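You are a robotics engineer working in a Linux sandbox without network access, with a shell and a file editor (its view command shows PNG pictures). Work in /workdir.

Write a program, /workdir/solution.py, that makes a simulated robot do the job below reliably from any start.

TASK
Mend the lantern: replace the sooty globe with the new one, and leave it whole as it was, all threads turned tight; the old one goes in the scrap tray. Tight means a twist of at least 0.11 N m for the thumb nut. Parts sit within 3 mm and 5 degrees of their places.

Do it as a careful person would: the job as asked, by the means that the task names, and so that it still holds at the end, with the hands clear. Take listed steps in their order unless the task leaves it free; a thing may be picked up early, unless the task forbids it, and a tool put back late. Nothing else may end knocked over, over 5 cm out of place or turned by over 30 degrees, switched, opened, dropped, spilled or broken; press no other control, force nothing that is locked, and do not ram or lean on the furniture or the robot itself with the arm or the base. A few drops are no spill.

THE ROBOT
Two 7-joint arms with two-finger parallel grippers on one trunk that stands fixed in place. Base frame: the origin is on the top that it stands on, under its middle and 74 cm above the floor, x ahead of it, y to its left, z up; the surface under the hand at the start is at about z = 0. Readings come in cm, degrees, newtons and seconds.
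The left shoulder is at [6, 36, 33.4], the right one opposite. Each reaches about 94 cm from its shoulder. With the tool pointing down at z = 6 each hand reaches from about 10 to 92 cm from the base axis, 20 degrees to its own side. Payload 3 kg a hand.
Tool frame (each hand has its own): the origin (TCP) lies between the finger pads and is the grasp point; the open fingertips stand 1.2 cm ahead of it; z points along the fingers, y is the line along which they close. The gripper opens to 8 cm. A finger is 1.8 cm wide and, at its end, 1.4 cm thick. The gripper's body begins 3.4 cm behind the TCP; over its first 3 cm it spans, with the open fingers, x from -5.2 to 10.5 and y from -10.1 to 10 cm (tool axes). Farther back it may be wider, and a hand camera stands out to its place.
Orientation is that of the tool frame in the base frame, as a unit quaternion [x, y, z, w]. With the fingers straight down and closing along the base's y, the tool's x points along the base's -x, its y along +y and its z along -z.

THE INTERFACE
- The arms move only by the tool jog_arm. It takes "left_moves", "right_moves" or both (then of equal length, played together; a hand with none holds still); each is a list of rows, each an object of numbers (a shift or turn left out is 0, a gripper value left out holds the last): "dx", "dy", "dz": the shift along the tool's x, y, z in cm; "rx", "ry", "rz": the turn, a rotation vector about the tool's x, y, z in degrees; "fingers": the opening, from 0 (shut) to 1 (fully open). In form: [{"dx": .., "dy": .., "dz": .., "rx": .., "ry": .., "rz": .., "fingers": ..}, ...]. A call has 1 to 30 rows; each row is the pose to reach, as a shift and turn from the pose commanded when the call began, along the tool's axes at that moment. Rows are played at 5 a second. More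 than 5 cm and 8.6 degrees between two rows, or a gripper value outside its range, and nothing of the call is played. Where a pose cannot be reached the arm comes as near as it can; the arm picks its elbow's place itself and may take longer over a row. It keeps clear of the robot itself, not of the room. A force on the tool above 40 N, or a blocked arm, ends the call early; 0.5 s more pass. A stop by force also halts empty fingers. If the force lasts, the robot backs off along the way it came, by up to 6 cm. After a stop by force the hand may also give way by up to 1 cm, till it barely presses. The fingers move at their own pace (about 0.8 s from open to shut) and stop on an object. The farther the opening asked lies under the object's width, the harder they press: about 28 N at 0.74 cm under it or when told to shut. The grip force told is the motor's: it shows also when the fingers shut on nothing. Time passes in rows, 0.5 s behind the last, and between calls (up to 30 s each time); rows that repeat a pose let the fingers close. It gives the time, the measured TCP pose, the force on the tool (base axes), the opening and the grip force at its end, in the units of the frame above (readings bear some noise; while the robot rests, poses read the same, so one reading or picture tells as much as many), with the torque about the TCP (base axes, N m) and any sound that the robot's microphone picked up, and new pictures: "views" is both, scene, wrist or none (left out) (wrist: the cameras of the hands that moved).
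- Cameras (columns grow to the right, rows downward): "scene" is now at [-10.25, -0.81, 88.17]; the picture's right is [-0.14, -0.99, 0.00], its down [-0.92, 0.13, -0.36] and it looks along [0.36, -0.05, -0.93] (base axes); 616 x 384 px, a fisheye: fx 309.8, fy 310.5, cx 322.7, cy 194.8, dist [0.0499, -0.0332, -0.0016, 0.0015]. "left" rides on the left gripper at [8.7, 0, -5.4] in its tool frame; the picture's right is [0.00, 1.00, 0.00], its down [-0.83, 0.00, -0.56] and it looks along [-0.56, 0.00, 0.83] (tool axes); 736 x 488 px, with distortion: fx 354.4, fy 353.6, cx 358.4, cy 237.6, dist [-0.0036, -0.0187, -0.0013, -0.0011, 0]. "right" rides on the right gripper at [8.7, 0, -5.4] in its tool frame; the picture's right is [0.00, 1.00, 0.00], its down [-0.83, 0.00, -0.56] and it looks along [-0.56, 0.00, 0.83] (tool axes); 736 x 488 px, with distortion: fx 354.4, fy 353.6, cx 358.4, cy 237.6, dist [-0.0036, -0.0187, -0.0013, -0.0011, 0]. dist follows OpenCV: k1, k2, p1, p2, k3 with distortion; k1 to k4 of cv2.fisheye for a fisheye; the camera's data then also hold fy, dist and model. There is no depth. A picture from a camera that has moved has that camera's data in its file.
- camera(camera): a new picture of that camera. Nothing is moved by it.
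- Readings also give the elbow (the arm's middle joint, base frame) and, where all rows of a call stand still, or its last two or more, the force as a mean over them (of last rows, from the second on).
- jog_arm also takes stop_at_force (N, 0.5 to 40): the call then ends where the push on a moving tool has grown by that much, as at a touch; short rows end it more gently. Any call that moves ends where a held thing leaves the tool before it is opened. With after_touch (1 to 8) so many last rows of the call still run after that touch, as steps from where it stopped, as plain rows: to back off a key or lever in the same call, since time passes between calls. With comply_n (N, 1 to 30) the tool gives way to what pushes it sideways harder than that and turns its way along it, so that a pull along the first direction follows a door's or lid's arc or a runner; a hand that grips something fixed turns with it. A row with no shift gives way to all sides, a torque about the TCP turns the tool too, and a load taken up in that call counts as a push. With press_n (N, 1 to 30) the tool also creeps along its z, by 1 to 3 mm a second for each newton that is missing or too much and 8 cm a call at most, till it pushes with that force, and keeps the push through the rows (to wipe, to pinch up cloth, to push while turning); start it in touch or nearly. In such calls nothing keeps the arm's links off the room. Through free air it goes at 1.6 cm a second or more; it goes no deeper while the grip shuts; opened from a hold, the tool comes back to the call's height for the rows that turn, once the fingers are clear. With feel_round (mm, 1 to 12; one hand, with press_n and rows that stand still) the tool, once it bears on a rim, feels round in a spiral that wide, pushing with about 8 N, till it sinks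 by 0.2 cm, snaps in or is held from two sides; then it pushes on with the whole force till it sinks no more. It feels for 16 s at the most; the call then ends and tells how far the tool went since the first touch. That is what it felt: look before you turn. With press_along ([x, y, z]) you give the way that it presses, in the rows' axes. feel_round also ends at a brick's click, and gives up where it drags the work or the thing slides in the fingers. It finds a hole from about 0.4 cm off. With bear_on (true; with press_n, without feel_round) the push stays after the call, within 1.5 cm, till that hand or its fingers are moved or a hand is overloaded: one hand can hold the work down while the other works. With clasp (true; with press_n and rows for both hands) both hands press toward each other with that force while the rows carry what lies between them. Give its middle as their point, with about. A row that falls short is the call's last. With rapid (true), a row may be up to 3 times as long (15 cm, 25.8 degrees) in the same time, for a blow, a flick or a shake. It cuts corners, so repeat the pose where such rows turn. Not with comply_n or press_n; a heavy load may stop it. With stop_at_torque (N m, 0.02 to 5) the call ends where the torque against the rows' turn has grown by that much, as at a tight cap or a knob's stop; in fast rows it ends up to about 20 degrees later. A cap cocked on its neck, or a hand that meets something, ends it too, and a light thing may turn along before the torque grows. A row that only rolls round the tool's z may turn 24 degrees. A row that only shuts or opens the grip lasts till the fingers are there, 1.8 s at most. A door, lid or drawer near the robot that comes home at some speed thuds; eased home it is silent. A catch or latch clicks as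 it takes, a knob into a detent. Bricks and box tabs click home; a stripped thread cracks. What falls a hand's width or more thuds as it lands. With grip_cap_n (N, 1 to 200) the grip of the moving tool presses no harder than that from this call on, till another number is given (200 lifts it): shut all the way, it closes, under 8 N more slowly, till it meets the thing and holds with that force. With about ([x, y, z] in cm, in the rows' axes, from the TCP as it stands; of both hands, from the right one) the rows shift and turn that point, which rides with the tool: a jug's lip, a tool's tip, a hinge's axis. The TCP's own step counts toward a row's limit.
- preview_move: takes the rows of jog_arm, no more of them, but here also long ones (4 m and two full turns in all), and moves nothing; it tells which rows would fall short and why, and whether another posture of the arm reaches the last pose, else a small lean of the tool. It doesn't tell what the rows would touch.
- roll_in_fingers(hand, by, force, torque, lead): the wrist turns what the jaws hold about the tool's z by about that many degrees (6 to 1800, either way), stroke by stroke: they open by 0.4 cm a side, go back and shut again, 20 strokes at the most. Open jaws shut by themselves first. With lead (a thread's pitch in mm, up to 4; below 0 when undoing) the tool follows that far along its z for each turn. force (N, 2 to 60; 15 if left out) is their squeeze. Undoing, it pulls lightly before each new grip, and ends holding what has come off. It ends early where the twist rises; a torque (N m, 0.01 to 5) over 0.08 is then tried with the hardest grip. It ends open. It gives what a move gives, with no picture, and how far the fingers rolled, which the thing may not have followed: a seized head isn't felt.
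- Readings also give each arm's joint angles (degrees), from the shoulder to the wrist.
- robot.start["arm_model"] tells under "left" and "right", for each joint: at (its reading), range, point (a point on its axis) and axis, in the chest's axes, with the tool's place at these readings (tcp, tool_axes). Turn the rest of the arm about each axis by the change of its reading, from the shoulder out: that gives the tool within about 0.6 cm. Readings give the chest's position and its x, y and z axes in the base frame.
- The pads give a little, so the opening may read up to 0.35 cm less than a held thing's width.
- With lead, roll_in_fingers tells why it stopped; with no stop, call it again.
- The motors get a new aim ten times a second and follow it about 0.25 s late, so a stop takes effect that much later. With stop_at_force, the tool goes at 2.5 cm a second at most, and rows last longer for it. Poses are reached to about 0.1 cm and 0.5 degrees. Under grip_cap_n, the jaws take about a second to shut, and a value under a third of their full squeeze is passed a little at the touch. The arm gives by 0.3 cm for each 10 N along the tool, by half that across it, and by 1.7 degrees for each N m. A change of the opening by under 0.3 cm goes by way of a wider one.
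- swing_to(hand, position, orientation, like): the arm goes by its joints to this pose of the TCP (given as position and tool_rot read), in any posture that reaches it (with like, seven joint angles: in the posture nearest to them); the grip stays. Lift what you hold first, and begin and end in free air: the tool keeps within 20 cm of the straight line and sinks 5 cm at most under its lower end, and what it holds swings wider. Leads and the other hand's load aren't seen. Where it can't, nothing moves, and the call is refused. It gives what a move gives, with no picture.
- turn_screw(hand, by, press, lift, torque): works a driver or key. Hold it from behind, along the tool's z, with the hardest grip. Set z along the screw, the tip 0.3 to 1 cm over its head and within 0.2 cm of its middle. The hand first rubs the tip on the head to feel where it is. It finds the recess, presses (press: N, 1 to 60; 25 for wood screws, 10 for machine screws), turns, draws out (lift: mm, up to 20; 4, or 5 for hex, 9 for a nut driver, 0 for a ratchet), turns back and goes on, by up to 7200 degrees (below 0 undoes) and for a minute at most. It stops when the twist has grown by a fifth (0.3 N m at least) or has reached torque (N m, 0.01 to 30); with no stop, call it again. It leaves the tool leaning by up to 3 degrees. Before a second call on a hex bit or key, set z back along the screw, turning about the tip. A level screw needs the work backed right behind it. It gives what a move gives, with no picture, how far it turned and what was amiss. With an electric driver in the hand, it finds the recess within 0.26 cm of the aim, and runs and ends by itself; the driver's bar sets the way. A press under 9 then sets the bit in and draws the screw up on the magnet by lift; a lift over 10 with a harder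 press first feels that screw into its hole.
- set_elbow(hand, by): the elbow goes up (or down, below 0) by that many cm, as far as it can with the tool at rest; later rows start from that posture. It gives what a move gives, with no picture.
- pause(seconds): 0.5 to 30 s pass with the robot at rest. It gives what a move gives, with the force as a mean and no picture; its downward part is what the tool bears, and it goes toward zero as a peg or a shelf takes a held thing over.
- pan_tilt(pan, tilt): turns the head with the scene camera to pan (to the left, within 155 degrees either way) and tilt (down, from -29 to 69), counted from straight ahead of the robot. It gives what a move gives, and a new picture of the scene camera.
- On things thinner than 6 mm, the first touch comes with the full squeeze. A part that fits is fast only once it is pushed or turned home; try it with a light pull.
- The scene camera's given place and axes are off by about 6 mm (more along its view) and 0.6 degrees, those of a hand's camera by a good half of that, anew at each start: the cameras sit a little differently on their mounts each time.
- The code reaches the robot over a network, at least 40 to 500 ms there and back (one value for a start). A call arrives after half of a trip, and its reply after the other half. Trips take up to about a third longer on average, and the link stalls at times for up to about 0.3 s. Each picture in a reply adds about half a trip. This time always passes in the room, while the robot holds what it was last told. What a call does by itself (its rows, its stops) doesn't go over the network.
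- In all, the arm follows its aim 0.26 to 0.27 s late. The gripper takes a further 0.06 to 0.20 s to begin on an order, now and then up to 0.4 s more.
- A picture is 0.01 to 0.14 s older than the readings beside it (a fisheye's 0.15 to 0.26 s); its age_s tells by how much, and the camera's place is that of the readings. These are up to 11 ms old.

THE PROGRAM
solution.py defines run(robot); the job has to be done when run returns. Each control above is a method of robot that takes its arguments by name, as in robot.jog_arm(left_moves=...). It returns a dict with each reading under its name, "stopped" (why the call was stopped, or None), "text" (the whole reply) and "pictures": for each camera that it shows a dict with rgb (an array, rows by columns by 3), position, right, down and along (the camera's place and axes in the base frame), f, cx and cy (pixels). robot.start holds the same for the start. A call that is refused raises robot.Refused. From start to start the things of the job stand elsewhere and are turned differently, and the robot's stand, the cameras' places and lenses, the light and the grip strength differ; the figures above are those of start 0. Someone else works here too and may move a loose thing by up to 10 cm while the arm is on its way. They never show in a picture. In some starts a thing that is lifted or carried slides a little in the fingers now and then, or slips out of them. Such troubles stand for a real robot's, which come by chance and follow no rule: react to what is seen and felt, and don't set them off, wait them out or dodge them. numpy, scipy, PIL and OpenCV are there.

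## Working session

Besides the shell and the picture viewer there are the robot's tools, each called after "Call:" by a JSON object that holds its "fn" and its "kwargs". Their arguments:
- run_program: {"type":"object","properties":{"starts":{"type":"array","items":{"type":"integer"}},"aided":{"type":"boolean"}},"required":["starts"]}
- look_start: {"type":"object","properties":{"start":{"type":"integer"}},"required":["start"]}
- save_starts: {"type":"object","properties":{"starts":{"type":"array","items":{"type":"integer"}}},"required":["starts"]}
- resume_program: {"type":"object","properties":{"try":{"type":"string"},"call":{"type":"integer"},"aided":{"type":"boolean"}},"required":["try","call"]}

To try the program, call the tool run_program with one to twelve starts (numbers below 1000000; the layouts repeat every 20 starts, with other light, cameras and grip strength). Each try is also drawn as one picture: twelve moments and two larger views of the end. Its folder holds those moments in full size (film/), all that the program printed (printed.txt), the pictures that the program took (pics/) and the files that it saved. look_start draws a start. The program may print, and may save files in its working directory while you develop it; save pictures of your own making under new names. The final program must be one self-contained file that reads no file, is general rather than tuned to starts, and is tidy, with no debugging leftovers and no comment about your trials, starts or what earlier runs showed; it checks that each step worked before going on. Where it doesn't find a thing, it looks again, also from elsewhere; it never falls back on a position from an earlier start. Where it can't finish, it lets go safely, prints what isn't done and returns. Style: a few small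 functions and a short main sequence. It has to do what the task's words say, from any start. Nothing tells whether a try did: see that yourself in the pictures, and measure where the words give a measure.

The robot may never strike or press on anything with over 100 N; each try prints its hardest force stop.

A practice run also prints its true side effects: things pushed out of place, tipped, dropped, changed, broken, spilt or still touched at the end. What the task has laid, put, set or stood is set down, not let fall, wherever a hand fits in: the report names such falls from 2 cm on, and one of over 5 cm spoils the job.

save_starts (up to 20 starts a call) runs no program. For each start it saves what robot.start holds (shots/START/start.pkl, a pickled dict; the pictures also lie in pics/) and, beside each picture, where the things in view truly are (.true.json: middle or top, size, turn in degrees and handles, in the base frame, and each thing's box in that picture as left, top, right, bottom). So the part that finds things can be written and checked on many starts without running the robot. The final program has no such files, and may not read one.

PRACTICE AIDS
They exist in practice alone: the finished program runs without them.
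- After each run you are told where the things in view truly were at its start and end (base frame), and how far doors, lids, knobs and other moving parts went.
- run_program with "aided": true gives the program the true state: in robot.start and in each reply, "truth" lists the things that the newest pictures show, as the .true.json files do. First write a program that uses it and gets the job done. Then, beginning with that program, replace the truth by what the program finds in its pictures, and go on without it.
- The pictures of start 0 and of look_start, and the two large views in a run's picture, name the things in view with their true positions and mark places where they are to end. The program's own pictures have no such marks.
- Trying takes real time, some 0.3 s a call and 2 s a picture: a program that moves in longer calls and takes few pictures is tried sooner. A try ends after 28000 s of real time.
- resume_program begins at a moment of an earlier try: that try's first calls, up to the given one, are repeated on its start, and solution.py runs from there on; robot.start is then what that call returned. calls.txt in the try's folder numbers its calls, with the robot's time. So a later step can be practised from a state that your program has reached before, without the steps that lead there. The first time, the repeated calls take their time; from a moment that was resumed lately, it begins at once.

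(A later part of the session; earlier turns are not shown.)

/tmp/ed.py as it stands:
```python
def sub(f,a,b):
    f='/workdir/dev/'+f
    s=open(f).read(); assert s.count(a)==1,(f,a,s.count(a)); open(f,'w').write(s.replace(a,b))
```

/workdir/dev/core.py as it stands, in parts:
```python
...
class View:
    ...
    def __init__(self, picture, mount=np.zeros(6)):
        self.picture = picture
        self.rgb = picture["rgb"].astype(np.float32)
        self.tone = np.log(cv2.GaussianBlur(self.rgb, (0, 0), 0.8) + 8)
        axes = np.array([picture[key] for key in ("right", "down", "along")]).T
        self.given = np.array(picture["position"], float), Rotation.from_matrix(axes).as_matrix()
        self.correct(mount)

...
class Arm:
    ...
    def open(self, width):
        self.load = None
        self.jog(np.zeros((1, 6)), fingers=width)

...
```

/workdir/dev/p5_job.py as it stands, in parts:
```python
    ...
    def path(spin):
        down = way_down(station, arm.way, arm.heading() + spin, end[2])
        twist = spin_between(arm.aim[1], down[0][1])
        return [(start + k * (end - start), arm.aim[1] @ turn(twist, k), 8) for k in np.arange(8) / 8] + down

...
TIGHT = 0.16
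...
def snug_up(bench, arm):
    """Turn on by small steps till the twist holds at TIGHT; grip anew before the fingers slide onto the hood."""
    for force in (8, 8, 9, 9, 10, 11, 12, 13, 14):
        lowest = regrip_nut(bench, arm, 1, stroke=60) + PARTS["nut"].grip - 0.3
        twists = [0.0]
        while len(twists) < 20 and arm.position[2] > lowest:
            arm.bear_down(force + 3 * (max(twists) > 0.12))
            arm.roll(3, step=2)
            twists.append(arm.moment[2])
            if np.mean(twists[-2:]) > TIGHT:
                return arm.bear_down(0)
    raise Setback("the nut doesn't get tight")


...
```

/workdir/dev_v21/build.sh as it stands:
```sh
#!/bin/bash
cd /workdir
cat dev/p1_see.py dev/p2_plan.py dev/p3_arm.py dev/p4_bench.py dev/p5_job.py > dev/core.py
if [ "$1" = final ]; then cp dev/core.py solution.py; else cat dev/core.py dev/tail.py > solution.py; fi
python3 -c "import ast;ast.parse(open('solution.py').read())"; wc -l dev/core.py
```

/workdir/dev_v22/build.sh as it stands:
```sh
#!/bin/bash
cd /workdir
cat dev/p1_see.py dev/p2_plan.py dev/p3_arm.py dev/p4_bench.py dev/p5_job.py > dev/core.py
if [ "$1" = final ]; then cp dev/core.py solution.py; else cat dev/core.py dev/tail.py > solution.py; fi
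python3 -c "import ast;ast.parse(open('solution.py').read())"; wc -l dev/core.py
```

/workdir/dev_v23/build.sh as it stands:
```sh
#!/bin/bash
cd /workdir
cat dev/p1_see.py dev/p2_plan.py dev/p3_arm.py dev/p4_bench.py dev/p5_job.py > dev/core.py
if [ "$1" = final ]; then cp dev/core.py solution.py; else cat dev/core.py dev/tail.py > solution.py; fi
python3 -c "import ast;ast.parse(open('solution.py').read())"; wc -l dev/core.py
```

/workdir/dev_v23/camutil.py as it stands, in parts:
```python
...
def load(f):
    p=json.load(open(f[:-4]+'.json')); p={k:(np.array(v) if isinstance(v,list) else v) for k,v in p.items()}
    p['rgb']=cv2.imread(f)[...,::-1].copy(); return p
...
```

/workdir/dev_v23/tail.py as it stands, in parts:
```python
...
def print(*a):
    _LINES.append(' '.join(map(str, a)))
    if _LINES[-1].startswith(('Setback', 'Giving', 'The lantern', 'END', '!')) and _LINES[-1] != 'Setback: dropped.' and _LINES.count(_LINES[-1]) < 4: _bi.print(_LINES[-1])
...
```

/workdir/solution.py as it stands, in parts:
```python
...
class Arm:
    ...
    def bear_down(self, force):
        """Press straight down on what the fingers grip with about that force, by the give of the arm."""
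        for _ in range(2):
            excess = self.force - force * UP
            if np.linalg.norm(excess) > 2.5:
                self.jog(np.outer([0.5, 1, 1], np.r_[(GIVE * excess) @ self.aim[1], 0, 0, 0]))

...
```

Call:
{"fn": "run_program", "kwargs": {"starts": [100,101,102,103,104,105,106,107,108,109], "aided": false}}

```text
start 100: the program ran to its end; ended at 811 s after 487 calls; force stops 0; side effects: none; picture: runs/034_start100/film.png
truly, at the start (base frame, cm): gas lantern middle [25.0, 5.0, 10.4], turned -98.0 degrees; new globe middle [10.4, 15.8, 3.1], turned 119.0 degrees; hood middle [25.0, 5.0, 17.7], turned -98.0 degrees; thumb nut middle [25.0, 5.0, 20.1], turned -98.0 degrees; sooty globe middle [25.0, 5.0, 13.5], turned -98.0 degrees; scrap tray top [26.4, -11.7, 0.4], turned -83.0 degrees; leaflet middle [56.8, -12.7, 13.3], turned -91.0 degrees; scrap tray middle [26.4, -11.7, 1.5], turned -83.0 degrees
truly, at the end (base frame, cm): gas lantern middle [24.8, 5.3, 10.4], turned -96.0 degrees; new globe middle [24.8, 5.2, 13.5], turned 115.0 degrees; hood middle [24.8, 5.2, 17.7], turned -126.0 degrees; thumb nut middle [24.8, 5.3, 20.0], turned 59.0 degrees; sooty globe middle [26.0, -12.0, 3.5], turned -167.0 degrees; scrap tray top [26.4, -11.7, 0.4], turned -83.0 degrees
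The lantern is mended.

start 101: the program ran to its end; ended at 908 s after 516 calls; force stops 0; side effects: none; picture: runs/034_start101/film.png
truly, at the start (base frame, cm): gas lantern middle [30.2, 20.5, 10.4], turned -87.0 degrees; new globe middle [32.6, 35.6, 3.1], turned -84.0 degrees; hood middle [30.2, 20.5, 17.7], turned -87.0 degrees; thumb nut middle [30.2, 20.5, 20.1], turned -87.0 degrees; sooty globe middle [30.2, 20.5, 13.5], turned -87.0 degrees; scrap tray top [20.5, 4.0, 0.4], turned -119.0 degrees; leaflet middle [56.7, 4.7, 13.3], turned -111.0 degrees
truly, at the end (base frame, cm): gas lantern middle [29.7, 20.6, 10.4], turned -96.0 degrees; new globe middle [29.7, 20.5, 13.5], turned -94.0 degrees; hood middle [29.7, 20.6, 17.7], turned -80.0 degrees; thumb nut middle [29.7, 20.6, 20.0], turned 179.0 degrees; sooty globe middle [21.0, 4.0, 3.5], turned -85.0 degrees
The lantern is mended.

start 102: the program ran to its end; ended at 882 s after 563 calls; force stops 0; side effects: none; picture: runs/034_start102/film.png
truly, at the start (base frame, cm): gas lantern middle [35.7, 2.6, 10.4], turned -96.0 degrees; new globe middle [19.8, 10.5, 3.1], turned 79.0 degrees; hood middle [35.7, 2.6, 17.7], turned -96.0 degrees; thumb nut middle [35.7, 2.6, 20.1], turned -96.0 degrees; sooty globe middle [35.7, 2.6, 13.5], turned -96.0 degrees; scrap tray top [19.6, -4.9, 0.4], turned -84.0 degrees; leaflet middle [53.8, -28.9, 13.3], turned -107.0 degrees
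truly, at the end (base frame, cm): gas lantern middle [35.9, 2.3, 10.4], turned -99.0 degrees; new globe middle [35.8, 2.3, 13.5], turned 75.0 degrees; hood middle [35.8, 2.4, 17.7], turned -144.0 degrees; thumb nut middle [35.9, 2.3, 20.0], turned -43.0 degrees; sooty globe middle [19.8, -4.9, 3.5], turned -100.0 degrees; scrap tray top [19.6, -4.9, 0.4], turned -84.0 degrees
Setback: the hood is no longer between the fingers.
Setback: the hood doesn't sink home.
The lantern is mended.

start 103: the program ran to its end; ended at 962 s after 587 calls; force stops 0; side effects: none; picture: runs/034_start103/film.png
truly, at the start (base frame, cm): gas lantern middle [16.1, 16.3, 10.4], turned -88.0 degrees; new globe middle [18.1, 28.7, 3.1], turned 130.0 degrees; hood middle [16.1, 16.3, 17.7], turned -88.0 degrees; thumb nut middle [16.1, 16.3, 20.1], turned -88.0 degrees; sooty globe middle [16.1, 16.3, 13.5], turned -88.0 degrees; scrap tray top [19.4, -6.8, 0.4], turned -91.0 degrees; leaflet middle [44.5, 3.9, 13.3], turned -83.0 degrees
truly, at the end (base frame, cm): gas lantern middle [15.9, 15.6, 10.4], turned -99.0 degrees; new globe middle [15.9, 15.6, 13.5], turned 95.0 degrees; hood middle [15.8, 15.7, 17.7], turned -90.0 degrees; thumb nut middle [15.9, 15.6, 20.0], turned -9.0 degrees; sooty globe middle [19.3, -7.3, 3.5], turned -87.0 degrees; scrap tray top [19.4, -6.8, 0.4], turned -91.0 degrees
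The lantern is mended.

start 104: the program ran to its end; ended at 729 s after 482 calls; force stops 0; side effects: none; picture: runs/034_start104/film.png
truly, at the start (base frame, cm): gas lantern middle [26.6, 16.5, 10.4], turned -97.0 degrees; new globe middle [41.5, 27.6, 3.1], turned 26.0 degrees; hood middle [26.6, 16.5, 17.7], turned -97.0 degrees; thumb nut middle [26.6, 16.5, 20.1], turned -97.0 degrees; sooty globe middle [26.6, 16.5, 13.5], turned -97.0 degrees; scrap tray top [21.1, -0.1, 0.4], turned -91.0 degrees; leaflet middle [59.4, -11.7, 13.3], turned -104.0 degrees
truly, at the end (base frame, cm): gas lantern middle [26.5, 16.1, 10.4], turned -101.0 degrees; new globe middle [26.4, 16.2, 13.5], turned 22.0 degrees; hood middle [26.4, 16.1, 17.7], turned -97.0 degrees; thumb nut middle [26.5, 16.1, 20.0], turned -123.0 degrees; sooty globe middle [21.1, -0.1, 3.5], turned 174.0 degrees; scrap tray top [21.1, -0.1, 0.4], turned -91.0 degrees
The lantern is mended.

start 105: the program ran to its end; ended at 828 s after 533 calls; force stops 0; side effects: none; picture: runs/034_start105/film.png
truly, at the start (base frame, cm): gas lantern middle [21.7, 21.9, 10.4], turned -117.0 degrees; new globe middle [29.0, 34.9, 3.1], turned 137.0 degrees; hood middle [21.7, 21.9, 17.7], turned -117.0 degrees; thumb nut middle [21.7, 21.9, 20.1], turned -117.0 degrees; sooty globe middle [21.7, 21.9, 13.5], turned -117.0 degrees; scrap tray top [13.3, 0.1, 0.4], turned -81.0 degrees; leaflet middle [59.8, -5.2, 13.3], turned -93.0 degrees
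truly, at the end (base frame, cm): gas lantern middle [21.7, 21.8, 10.4], turned -133.0 degrees; new globe middle [21.7, 21.8, 13.5], turned 103.0 degrees; hood middle [21.7, 21.8, 17.7], turned -132.0 degrees; thumb nut middle [21.7, 21.8, 20.0], turned 114.0 degrees; sooty globe middle [13.1, 0.0, 3.5], turned -114.0 degrees; scrap tray top [13.3, 0.1, 0.4], turned -81.0 degrees
The lantern is mended.

start 106: the program ran to its end; ended at 711 s after 483 calls; force stops 0; side effects: none; picture: runs/034_start106/film.png
truly, at the start (base frame, cm): gas lantern middle [22.0, 19.6, 10.4], turned -68.0 degrees; new globe middle [51.2, 17.6, 3.1], turned 146.0 degrees; hood middle [22.0, 19.6, 17.7], turned -68.0 degrees; thumb nut middle [22.0, 19.6, 20.1], turned -68.0 degrees; sooty globe middle [22.0, 19.6, 13.5], turned -68.0 degrees; scrap tray top [32.5, -9.7, 0.4], turned -97.0 degrees; leaflet middle [54.9, -16.6, 13.3], turned -97.0 degrees
truly, at the end (base frame, cm): gas lantern middle [22.0, 19.4, 10.4], turned -70.0 degrees; new globe middle [22.1, 19.4, 13.5], turned -158.0 degrees; hood middle [22.0, 19.4, 17.7], turned -71.0 degrees; thumb nut middle [22.0, 19.4, 20.0], turned -104.0 degrees; sooty globe middle [32.1, -9.9, 3.5], turned 9.0 degrees
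The lantern is mended.

start 107: the program ran to its end; ended at 825 s after 502 calls; force stops 0; side effects: none; picture: runs/034_start107/film.png
truly, at the start (base frame, cm): gas lantern middle [24.2, 9.6, 10.4], turned -114.0 degrees; new globe middle [37.2, 14.1, 3.1], turned 128.0 degrees; hood middle [24.2, 9.6, 17.7], turned -114.0 degrees; thumb nut middle [24.2, 9.6, 20.1], turned -114.0 degrees; sooty globe middle [24.2, 9.6, 13.5], turned -114.0 degrees; scrap tray top [33.2, -16.5, 0.4], turned -60.0 degrees; leaflet middle [63.8, -20.8, 13.3], turned -91.0 degrees
truly, at the end (base frame, cm): gas lantern middle [24.2, 9.5, 10.4], turned -114.0 degrees; new globe middle [24.2, 9.5, 13.5], turned 125.0 degrees; hood middle [24.2, 9.5, 17.7], turned -113.0 degrees; thumb nut middle [24.2, 9.5, 20.0], turned -77.0 degrees; sooty globe middle [34.0, -15.9, 3.5], turned -111.0 degrees; scrap tray top [33.2, -16.5, 0.4], turned -60.0 degrees
Setback: the nut doesn't come free.
The lantern is mended.

start 108: the program ran to its end; ended at 956 s after 508 calls; force stops 0; side effects: none; picture: runs/034_start108/film.png
truly, at the start (base frame, cm): gas lantern middle [39.2, 0.6, 10.4], turned -108.0 degrees; new globe middle [29.5, 19.4, 3.1], turned 5.0 degrees; hood middle [39.2, 0.6, 17.7], turned -108.0 degrees; thumb nut middle [39.2, 0.6, 20.1], turned -108.0 degrees; sooty globe middle [39.2, 0.6, 13.5], turned -108.0 degrees; scrap tray top [21.3, -10.5, 0.4], turned -56.0 degrees; leaflet middle [62.1, -21.5, 13.3], turned -93.0 degrees
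truly, at the end (base frame, cm): gas lantern middle [39.3, 0.6, 10.4], turned -123.0 degrees; new globe middle [39.3, 0.6, 13.5], turned -10.0 degrees; hood middle [39.4, 0.5, 17.7], turned -107.0 degrees; thumb nut middle [39.3, 0.6, 20.0], turned -90.0 degrees; sooty globe middle [20.9, -9.9, 3.5], turned -107.0 degrees; scrap tray top [21.3, -10.5, 0.4], turned -56.0 degrees
The lantern is mended.

start 109: the program ran to its end; ended at 1005 s after 620 calls; force stops 0; side effects: none; picture: runs/034_start109/film.png
truly, at the start (base frame, cm): gas lantern middle [22.1, -6.2, 10.4], turned -131.0 degrees; new globe middle [26.9, 11.9, 3.1], turned 64.0 degrees; hood middle [22.1, -6.2, 17.7], turned -131.0 degrees; thumb nut middle [22.1, -6.2, 20.1], turned -131.0 degrees; sooty globe middle [22.1, -6.2, 13.5], turned -131.0 degrees; scrap tray top [28.5, -26.9, 0.4], turned -75.0 degrees; leaflet middle [59.4, -21.4, 13.3], turned -92.0 degrees
truly, at the end (base frame, cm): gas lantern middle [21.8, -6.6, 10.4], turned -140.0 degrees; hood middle [21.7, -6.5, 17.7], turned -139.0 degrees; thumb nut middle [21.8, -6.6, 20.0], turned -7.0 degrees; sooty globe middle [27.9, -27.0, 3.5], turned -84.0 degrees
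Setback: the nut is no longer between the fingers.
Setback: the nut is no longer between the fingers.
Setback: the nut is no longer between the fingers.
The lantern is mended.
```

View /workdir/runs/034_start109/film.png

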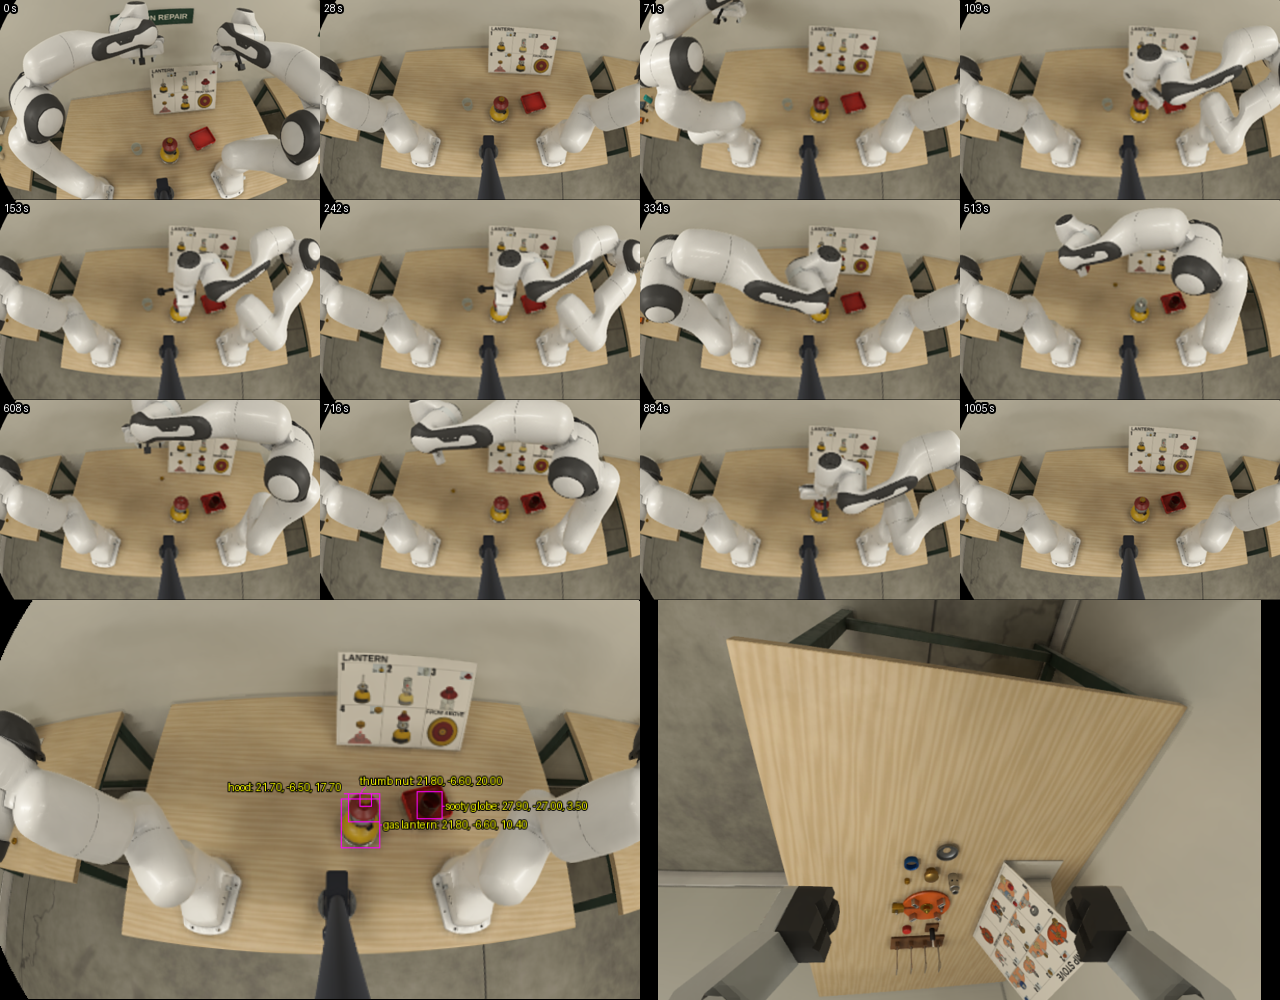

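```bash
cd /workdir; ls runs/034_start109 runs/034_start109/film; tail -22 runs/034_start109/calls.txt | cut -c1-260; grep -c "leant\|blocked" runs/034_*/calls.txt
```

```text
runs/034_start109:
calls.txt
film
film.png
pics
printed.txt
solution.py

runs/034_start109/film:
00_0s.png
01_28s.png
02_71s.png
03_109s.png
04_153s.png
05_242s.png
06_334s.png
07_513s.png
08_608s.png
09_716s.png
10_884s.png
11_1005s.png
598 974.2 s jog_arm
599 975.5 s jog_arm
600 976.7 s jog_arm
601 978.0 s jog_arm
602 979.2 s jog_arm
603 980.5 s jog_arm
604 981.8 s jog_arm
605 983.0 s jog_arm
606 984.1 s jog_arm
607 985.8 s jog_arm
608 985.9 s camera
609 987.5 s jog_arm
610 989.2 s jog_arm
611 990.0 s jog_arm
612 991.9 s swing_to
613 993.6 s swing_to
614 995.4 s swing_to
615 997.1 s swing_to
616 998.8 s swing_to
617 1000.6 s swing_to
618 1002.4 s swing_to
619 1005.4 s swing_to
runs/034_start100/calls.txt:0
runs/034_start101/calls.txt:0
runs/034_start102/calls.txt:0
runs/034_start103/calls.txt:0
runs/034_start104/calls.txt:0
runs/034_start105/calls.txt:0
runs/034_start106/calls.txt:0
runs/034_start107/calls.txt:0
runs/034_start108/calls.txt:0
runs/034_start109/calls.txt:0
```

```bash
cd /workdir; ls runs/034_start109/pics | tail -12; ls runs/034_start109/pics | wc -l; cat > /tmp/endviews.py <<'EOF'
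import sys,glob,json,cv2,numpy as np,re
out=sys.argv[1]; tiles=[]
for d in sorted(glob.glob(sys.argv[2])):
    pics=sorted(p for p in glob.glob(d+'/pics/*.png') if 'scene' not in p)
    best=None
    for p in pics[::-1]:
        j=json.load(open(p[:-4]+'.json'))
        if best is None: best=p; last=j
        if j['position'][2]>38 and np.hypot(*(np.array(j['position'])-last['position'])[:2])<22: best=p; break
    im=cv2.imread(best); h,w=im.shape[:2]
    im=cv2.resize(im,(368,244),interpolation=cv2.INTER_AREA)
    cv2.putText(im,d.split('start')[1]+' '+best.split('/')[-1],(4,16),0,0.5,(255,255,255),1); tiles.append(im)
while len(tiles)%4: tiles.append(tiles[0]*0)
cv2.imwrite(out,np.vstack([np.hstack(tiles[i:i+4]) for i in range(0,len(tiles),4)]))
EOF
python3 /tmp/endviews.py /tmp/end034.png 'runs/034_*'
```

```text
586_right.json
586_right.png
600_right.json
600_right.png
614_right.json
614_right.png
630_right.json
630_right.png
637_right.json
637_right.png
665_right.json
665_right.png
190
```

View /tmp/end034.png

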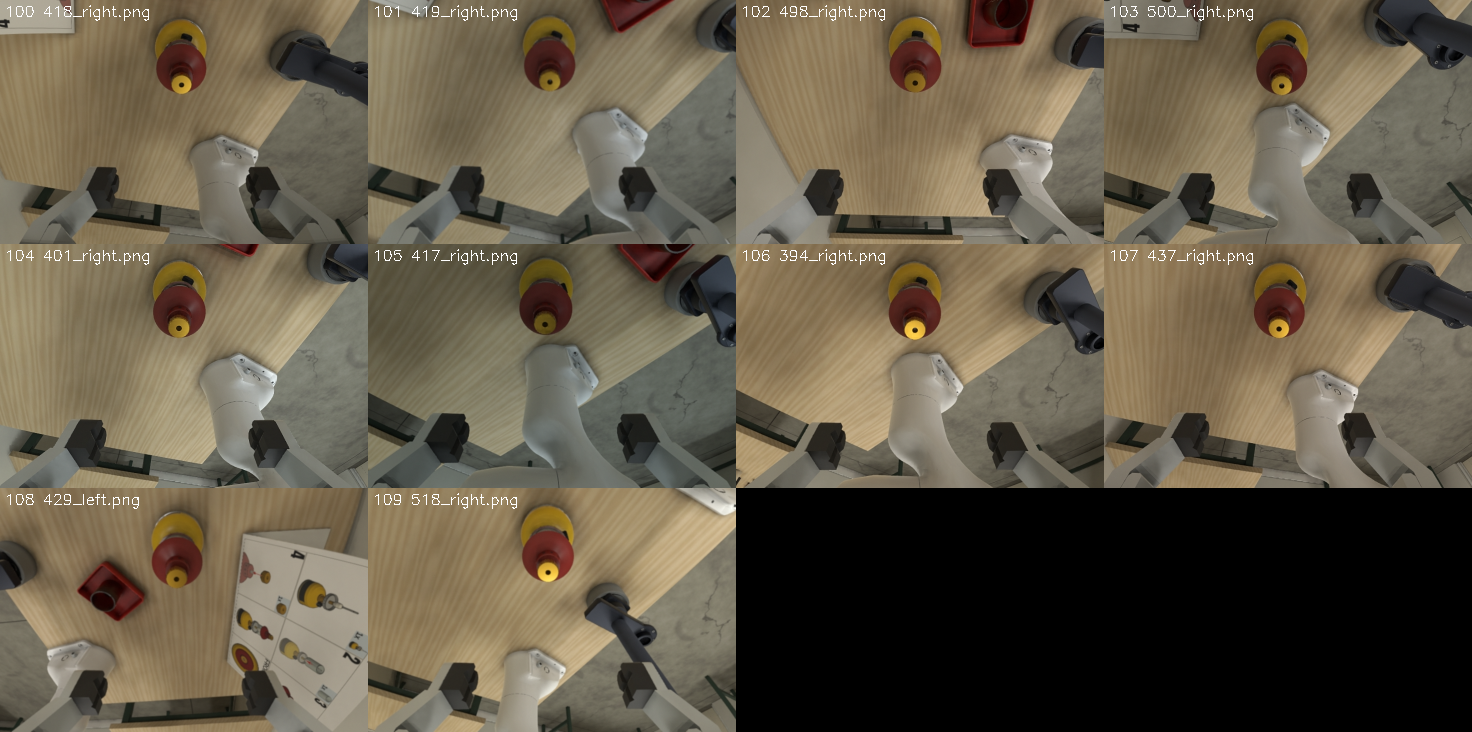

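```bash
cd /workdir; cat > /tmp/pm.py <<'EOF'
import sys,glob,json,cv2,numpy as np
out,d,a,b=sys.argv[1],sys.argv[2],int(sys.argv[3]),int(sys.argv[4]); tiles=[]
for p in sorted(glob.glob(d+'/pics/*.png')):
    n=int(p.split('/')[-1][:3])
    if a<=n<=b:
        im=cv2.resize(cv2.imread(p),(276,183),interpolation=cv2.INTER_AREA)
        j=json.load(open(p[:-4]+'.json'))
        cv2.putText(im,p.split('/')[-1][:-4]+' z%.0f'%j['position'][2],(4,14),0,0.45,(255,255,255),1); tiles.append(im)
print(len(tiles))
while len(tiles)%6: tiles.append(tiles[0]*0)
cv2.imwrite(out,np.vstack([np.hstack(tiles[i:i+6]) for i in range(0,len(tiles),6)]))
EOF
ls runs/034_start109/pics/*.png | sed 's/.*\///; s/.png//' | tr '\n' ' '; python3 /tmp/pm.py /tmp/m109.png runs/034_start109 290 515
```

```text
000_left 000_right 000_scene 015_scene 016_scene 017_scene 018_scene 030_left 032_left 034_left 037_left 039_left 042_left 044_left 066_right 068_right 071_right 073_right 076_right 078_right 081_right 089_right 091_right 099_right 121_right 133_right 144_right 153_right 163_right 175_right 186_right 197_right 207_right 219_right 240_left 242_left 257_left 266_left 268_left 278_left 284_left 286_left 299_left 301_left 303_left 313_left 315_left 317_left 326_left 344_right 346_right 348_right 359_right 361_right 362_right 364_right 367_right 375_right 384_right 386_right 388_right 399_right 404_right 406_right 408_right 418_right 434_left 436_left 438_left 455_right 457_right 459_right 473_right 479_right 482_right 484_right 494_right 496_right 497_right 499_right 502_right 511_right 518_right 520_right 526_right 537_right 549_right 561_right 573_right 586_right 600_right 614_right 630_right 637_right 665_right 40
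```

View /tmp/m109.png

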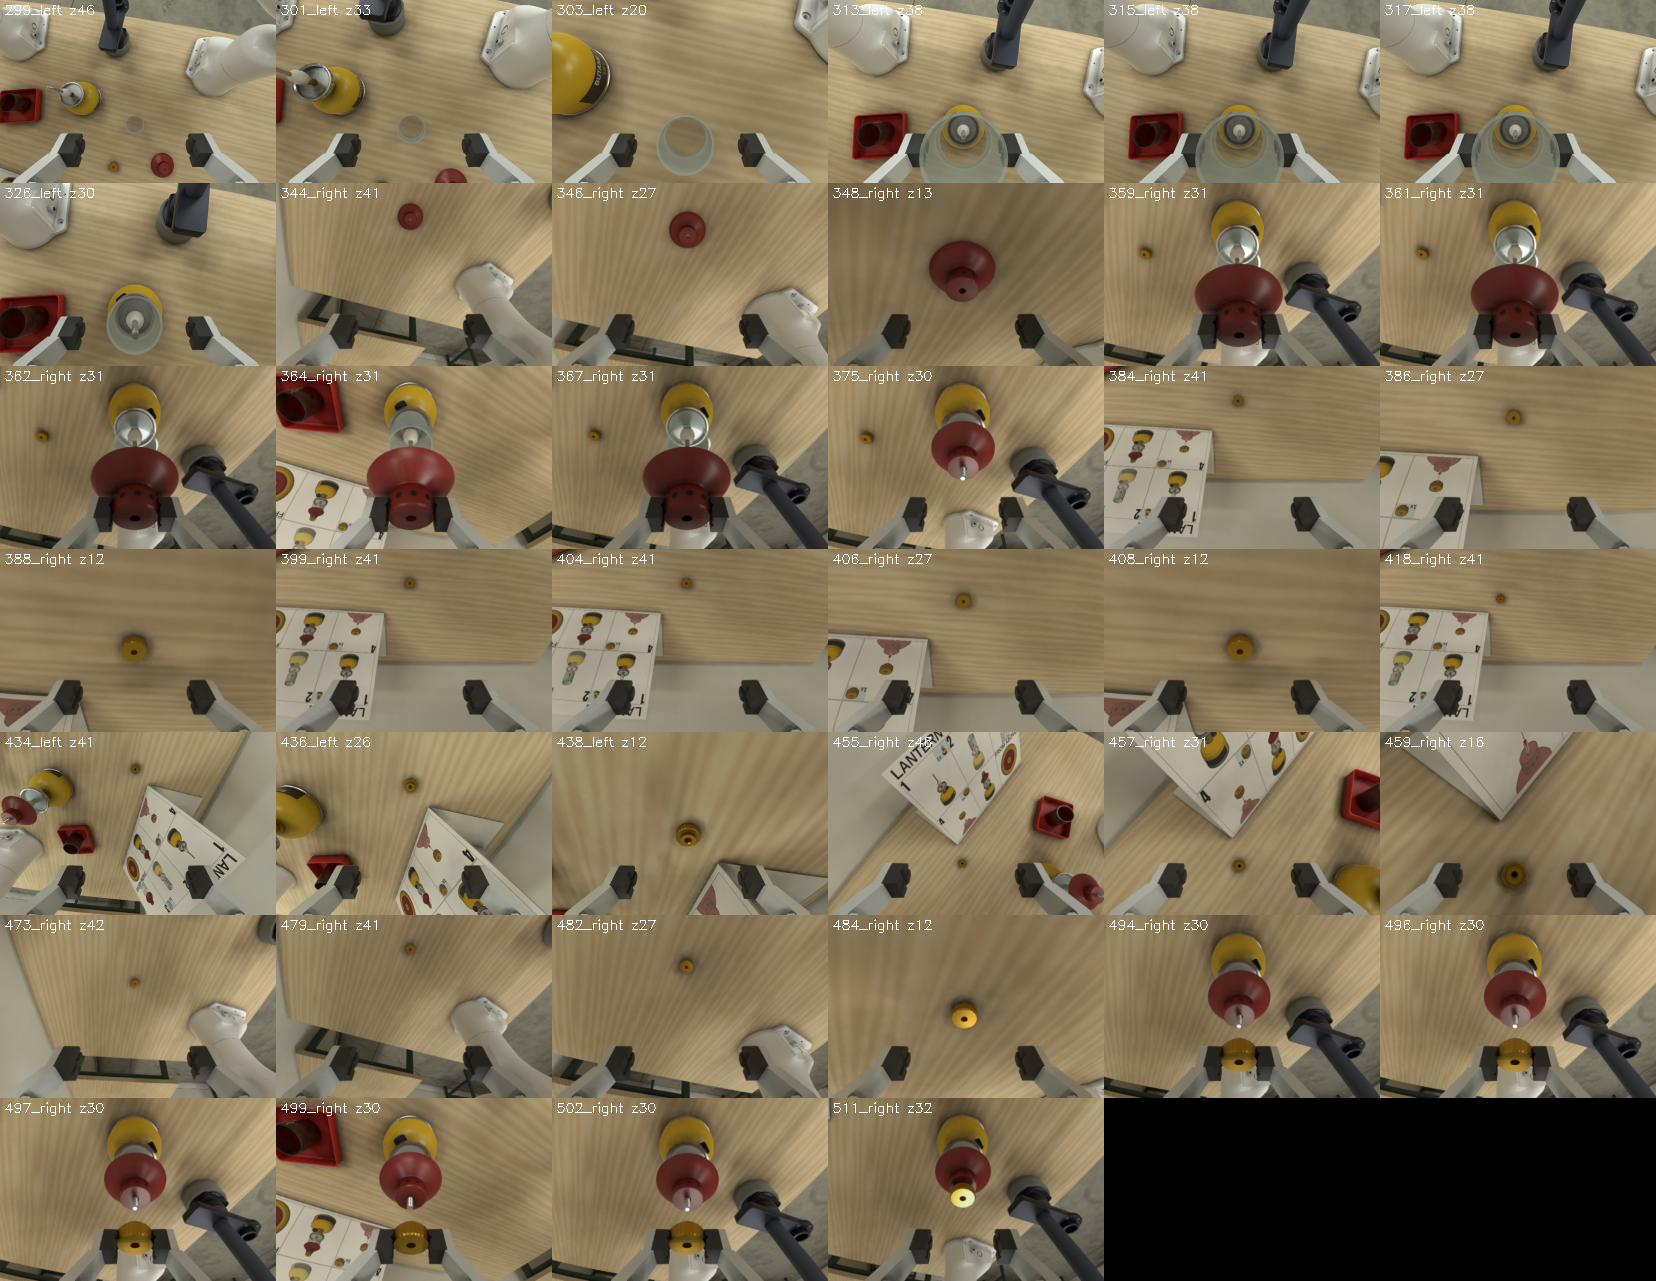

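```bash
cd /workdir; cat > /tmp/e41.py <<'EOF'
import sys; sys.path.insert(0,'/tmp')
from ed import sub
sub('p5_job.py', '''            if np.mean(twists[-2:]) > TIGHT:
                return arm.bear_down(0)
''', '''            if (twist := np.mean(twists[-2:])) > TIGHT:
                print(f"The thumb nut holds a twist of {twist:.2f} N m.")
                return arm.bear_down(0)
''')
EOF
python3 /tmp/e41.py; dev/build.sh final; cp -r dev dev_v24; md5sum solution.py
```

```text
1302 dev/core.py
9c9de6097f31a6ad51774f77bdc3ed25  solution.py
```

Call:
{"fn": "run_program", "kwargs": {"starts": [110,111,112,113,114,115,116,117,118,119], "aided": false}}

```text
start 110: the program ran to its end; ended at 847 s after 505 calls; force stops 0; side effects: none; picture: runs/035_start110/film.png
truly, at the start (base frame, cm): gas lantern middle [21.6, -3.5, 10.4], turned -72.0 degrees; new globe middle [22.0, 13.1, 3.1], turned -47.0 degrees; hood middle [21.6, -3.5, 17.7], turned -72.0 degrees; thumb nut middle [21.6, -3.5, 20.1], turned -72.0 degrees; sooty globe middle [21.6, -3.5, 13.5], turned -72.0 degrees; scrap tray top [25.9, -24.7, 0.4], turned -113.0 degrees; leaflet middle [50.8, -21.3, 13.3], turned -81.0 degrees
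truly, at the end (base frame, cm): gas lantern middle [21.3, -3.5, 10.4], turned -75.0 degrees; new globe middle [21.3, -3.6, 13.5], turned -50.0 degrees; hood middle [21.4, -3.6, 17.7], turned -71.0 degrees; thumb nut middle [21.3, -3.5, 20.0], turned 153.0 degrees; sooty globe middle [25.8, -25.2, 3.5], turned -65.0 degrees; scrap tray top [25.9, -24.7, 0.4], turned -113.0 degrees
The thumb nut holds a twist of 0.18 N m.
The lantern is mended.

start 111: the program ran to its end; ended at 752 s after 498 calls; force stops 0; side effects: none; picture: runs/035_start111/film.png
truly, at the start (base frame, cm): gas lantern middle [30.7, 10.1, 10.4], turned -18.0 degrees; new globe middle [27.8, 27.4, 3.1], turned 115.0 degrees; hood middle [30.7, 10.1, 17.7], turned -18.0 degrees; thumb nut middle [30.7, 10.1, 20.1], turned -18.0 degrees; sooty globe middle [30.7, 10.1, 13.5], turned -18.0 degrees; scrap tray top [21.1, -13.1, 0.4], turned -121.0 degrees; leaflet middle [56.8, -28.2, 13.3], turned -101.0 degrees
truly, at the end (base frame, cm): gas lantern middle [31.0, 10.5, 10.4], turned -26.0 degrees; new globe middle [30.9, 10.5, 13.5], turned 103.0 degrees; hood middle [31.0, 10.4, 17.7], turned -10.0 degrees; thumb nut middle [31.0, 10.5, 20.0], turned 80.0 degrees; sooty globe middle [21.0, -14.0, 3.5], turned -29.0 degrees
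The thumb nut holds a twist of 0.17 N m.
The lantern is mended.

start 112: the program ran to its end; ended at 763 s after 514 calls; force stops 0; side effects: none; picture: runs/035_start112/film.png
truly, at the start (base frame, cm): gas lantern middle [20.8, 20.0, 10.4], turned -83.0 degrees; new globe middle [8.9, 6.7, 3.1], turned -23.0 degrees; hood middle [20.8, 20.0, 17.7], turned -83.0 degrees; thumb nut middle [20.8, 20.0, 20.1], turned -83.0 degrees; sooty globe middle [20.8, 20.0, 13.5], turned -83.0 degrees; scrap tray top [19.6, -8.9, 0.4], turned -10.0 degrees
truly, at the end (base frame, cm): gas lantern middle [20.1, 20.6, 10.4], turned -97.0 degrees; new globe middle [20.1, 20.6, 13.5], turned -41.0 degrees; hood middle [20.1, 20.6, 17.7], turned 106.0 degrees; thumb nut middle [20.1, 20.6, 20.0], turned -162.0 degrees; sooty globe middle [19.0, -8.9, 3.5], turned -64.0 degrees; scrap tray top [19.6, -8.9, 0.4], turned -10.0 degrees
The thumb nut holds a twist of 0.19 N m.
The lantern is mended.

start 113: the program ran to its end; ended at 959 s after 551 calls; force stops 0; side effects: none; picture: runs/035_start113/film.png
truly, at the start (base frame, cm): gas lantern middle [34.7, 2.7, 10.4], turned -135.0 degrees; new globe middle [25.2, 19.2, 3.1], turned -41.0 degrees; hood middle [34.7, 2.7, 17.7], turned -135.0 degrees; thumb nut middle [34.7, 2.7, 20.1], turned -135.0 degrees; sooty globe middle [34.7, 2.7, 13.5], turned -135.0 degrees; scrap tray top [23.1, -15.6, 0.4], turned -71.0 degrees; leaflet middle [59.8, -21.6, 13.3], turned -97.0 degrees
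truly, at the end (base frame, cm): gas lantern middle [34.5, 2.4, 10.4], turned -146.0 degrees; new globe middle [34.4, 2.3, 13.5], turned -56.0 degrees; hood middle [34.5, 2.3, 17.7], turned -146.0 degrees; thumb nut middle [34.5, 2.4, 20.0], turned -130.0 degrees; sooty globe middle [23.0, -16.1, 3.5], turned -146.0 degrees; scrap tray top [23.1, -15.6, 0.4], turned -71.0 degrees
The thumb nut holds a twist of 0.17 N m.
The lantern is mended.

start 114: the program ran to its end; ended at 733 s after 493 calls; force stops 0; side effects: none; picture: runs/035_start114/film.png
truly, at the start (base frame, cm): gas lantern middle [37.4, 0.6, 10.4], turned -124.0 degrees; new globe middle [25.9, 23.5, 3.1], turned -93.0 degrees; hood middle [37.4, 0.6, 17.7], turned -124.0 degrees; thumb nut middle [37.4, 0.6, 20.1], turned -124.0 degrees; sooty globe middle [37.4, 0.6, 13.5], turned -124.0 degrees; scrap tray top [20.2, -23.0, 0.4], turned -128.0 degrees; leaflet middle [60.3, -25.3, 13.3], turned -102.0 degrees
truly, at the end (base frame, cm): gas lantern middle [37.0, 0.5, 10.4], turned -125.0 degrees; new globe middle [37.0, 0.5, 13.5], turned -99.0 degrees; hood middle [37.0, 0.5, 17.7], turned -111.0 degrees; thumb nut middle [37.0, 0.5, 20.0], turned -10.0 degrees; sooty globe middle [20.1, -22.9, 3.5], turned -120.0 degrees
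The thumb nut holds a twist of 0.16 N m.
The lantern is mended.

start 115: the program ran to its end; ended at 783 s after 529 calls; force stops 0; side effects: none; picture: runs/035_start115/film.png
truly, at the start (base frame, cm): gas lantern middle [47.0, 21.0, 10.4], turned -90.0 degrees; new globe middle [32.7, 39.4, 3.1], turned -178.0 degrees; hood middle [47.0, 21.0, 17.7], turned -90.0 degrees; thumb nut middle [47.0, 21.0, 20.1], turned -90.0 degrees; sooty globe middle [47.0, 21.0, 13.5], turned -90.0 degrees; scrap tray top [24.7, 15.1, 0.4], turned 86.0 degrees; leaflet middle [58.9, -20.5, 13.3], turned -74.0 degrees
truly, at the end (base frame, cm): gas lantern middle [47.6, 21.4, 10.4], turned -101.0 degrees; new globe middle [47.5, 21.5, 13.5], turned 167.0 degrees; hood middle [47.6, 21.4, 17.7], turned -101.0 degrees; thumb nut middle [47.6, 21.4, 20.0], turned 145.0 degrees; sooty globe middle [25.2, 14.9, 3.5], turned -147.0 degrees
The thumb nut holds a twist of 0.19 N m.
The lantern is mended.

start 116: the program ran to its end; ended at 863 s after 507 calls; force stops 0; side effects: none; picture: runs/035_start116/film.png
truly, at the start (base frame, cm): gas lantern middle [29.1, 5.8, 10.4], turned -142.0 degrees; new globe middle [41.8, 27.0, 3.1], turned 1.0 degrees; hood middle [29.1, 5.8, 17.7], turned -142.0 degrees; thumb nut middle [29.1, 5.8, 20.1], turned -142.0 degrees; sooty globe middle [29.1, 5.8, 13.5], turned -142.0 degrees; scrap tray top [20.0, -16.2, 0.4], turned -105.0 degrees; leaflet middle [52.9, -8.1, 13.3], turned -101.0 degrees
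truly, at the end (base frame, cm): gas lantern middle [29.1, 5.7, 10.4], turned -139.0 degrees; new globe middle [29.1, 5.6, 13.5], turned 3.0 degrees; hood middle [29.1, 5.7, 17.7], turned 133.0 degrees; thumb nut middle [29.1, 5.7, 20.0], turned 151.0 degrees; sooty globe middle [20.0, -16.0, 3.5], turned -155.0 degrees; scrap tray top [20.0, -16.2, 0.4], turned -105.0 degrees
The thumb nut holds a twist of 0.18 N m.
The lantern is mended.

start 117: the program ran to its end; ended at 777 s after 540 calls; force stops 0; side effects: none; picture: runs/035_start117/film.png
truly, at the start (base frame, cm): gas lantern middle [37.6, -4.8, 10.4], turned -92.0 degrees; new globe middle [13.5, 19.3, 3.1], turned -119.0 degrees; hood middle [37.6, -4.8, 17.7], turned -92.0 degrees; thumb nut middle [37.6, -4.8, 20.1], turned -92.0 degrees; sooty globe middle [37.6, -4.8, 13.5], turned -92.0 degrees; scrap tray top [21.3, -20.0, 0.4], turned -112.0 degrees; leaflet middle [62.2, -14.8, 13.3], turned -85.0 degrees
truly, at the end (base frame, cm): gas lantern middle [37.2, -5.1, 10.4], turned -106.0 degrees; new globe middle [37.2, -5.1, 13.5], turned -166.0 degrees; hood middle [37.3, -5.1, 17.7], turned -92.0 degrees; thumb nut middle [37.2, -5.1, 20.0], turned 9.0 degrees; sooty globe middle [22.0, -19.8, 3.5], turned -89.0 degrees; scrap tray top [21.3, -20.0, 0.4], turned -112.0 degrees
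The thumb nut holds a twist of 0.20 N m.
The lantern is mended.

start 118: the program ran to its end; ended at 748 s after 485 calls; force stops 0; side effects: none; picture: runs/035_start118/film.png
truly, at the start (base frame, cm): gas lantern middle [34.2, 2.2, 10.4], turned -65.0 degrees; new globe middle [26.7, 27.0, 3.1], turned -33.0 degrees; hood middle [34.2, 2.2, 17.7], turned -65.0 degrees; thumb nut middle [34.2, 2.2, 20.1], turned -65.0 degrees; sooty globe middle [34.2, 2.2, 13.5], turned -65.0 degrees; scrap tray top [25.9, -24.1, 0.4], turned -92.0 degrees; leaflet middle [52.4, -29.4, 13.3], turned -89.0 degrees
truly, at the end (base frame, cm): gas lantern middle [33.7, 2.2, 10.4], turned -66.0 degrees; new globe middle [33.7, 2.2, 13.5], turned -39.0 degrees; hood middle [33.7, 2.2, 17.7], turned -65.0 degrees; thumb nut middle [33.7, 2.2, 20.0], turned 81.0 degrees; sooty globe middle [26.1, -24.9, 3.5], turned -59.0 degrees; scrap tray top [25.9, -24.1, 0.4], turned -92.0 degrees
The thumb nut holds a twist of 0.18 N m.
The lantern is mended.

start 119: the program ran to its end; ended at 760 s after 514 calls; force stops 0; side effects: none; picture: runs/035_start119/film.png
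truly, at the start (base frame, cm): gas lantern middle [17.7, 5.9, 10.4], turned -68.0 degrees; new globe middle [25.3, 20.9, 3.1], turned 76.0 degrees; hood middle [17.7, 5.9, 17.7], turned -68.0 degrees; thumb nut middle [17.7, 5.9, 20.1], turned -68.0 degrees; sooty globe middle [17.7, 5.9, 13.5], turned -68.0 degrees; scrap tray top [33.4, -13.2, 0.4], turned -108.0 degrees; leaflet middle [61.9, -3.1, 13.3], turned -89.0 degrees; scrap tray middle [33.4, -13.2, 1.5], turned -108.0 degrees
truly, at the end (base frame, cm): gas lantern middle [17.5, 5.4, 10.4], turned -79.0 degrees; hood middle [17.5, 5.3, 17.7], turned -131.0 degrees; thumb nut middle [17.5, 5.4, 20.0], turned -144.0 degrees; sooty globe middle [33.1, -13.0, 3.5], turned -65.0 degrees; scrap tray top [33.4, -13.2, 0.4], turned -108.0 degrees
Setback: the new globe is no longer between the fingers.
The thumb nut holds a twist of 0.21 N m.
The lantern is mended.
```

```bash
cd /workdir; ls runs/035_start119/pics/*.png | sed 's/.*\///; s/.png//' | tr '\n' ' '; python3 /tmp/pm.py /tmp/m119.png runs/035_start119 255 440
```

```text
000_left 000_right 000_scene 015_scene 016_scene 017_scene 018_scene 031_left 033_left 035_left 038_left 040_left 043_left 045_left 070_right 072_right 074_right 077_right 079_right 082_right 084_right 092_right 095_right 102_right 125_right 136_right 146_right 158_right 169_right 179_right 188_right 199_right 207_right 220_right 228_right 231_right 245_right 254_right 256_right 266_right 272_right 275_right 282_right 284_right 286_right 296_right 301_right 303_right 306_right 315_right 317_right 319_right 328_right 336_right 338_right 340_right 351_right 353_right 354_right 356_right 359_right 368_right 376_right 378_right 380_right 394_right 396_right 397_right 399_right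 402_right 411_right 417_right 419_right 425_right 437_right 448_right 460_right 472_right 485_right 495_right 509_right 521_right 555_right 37
```

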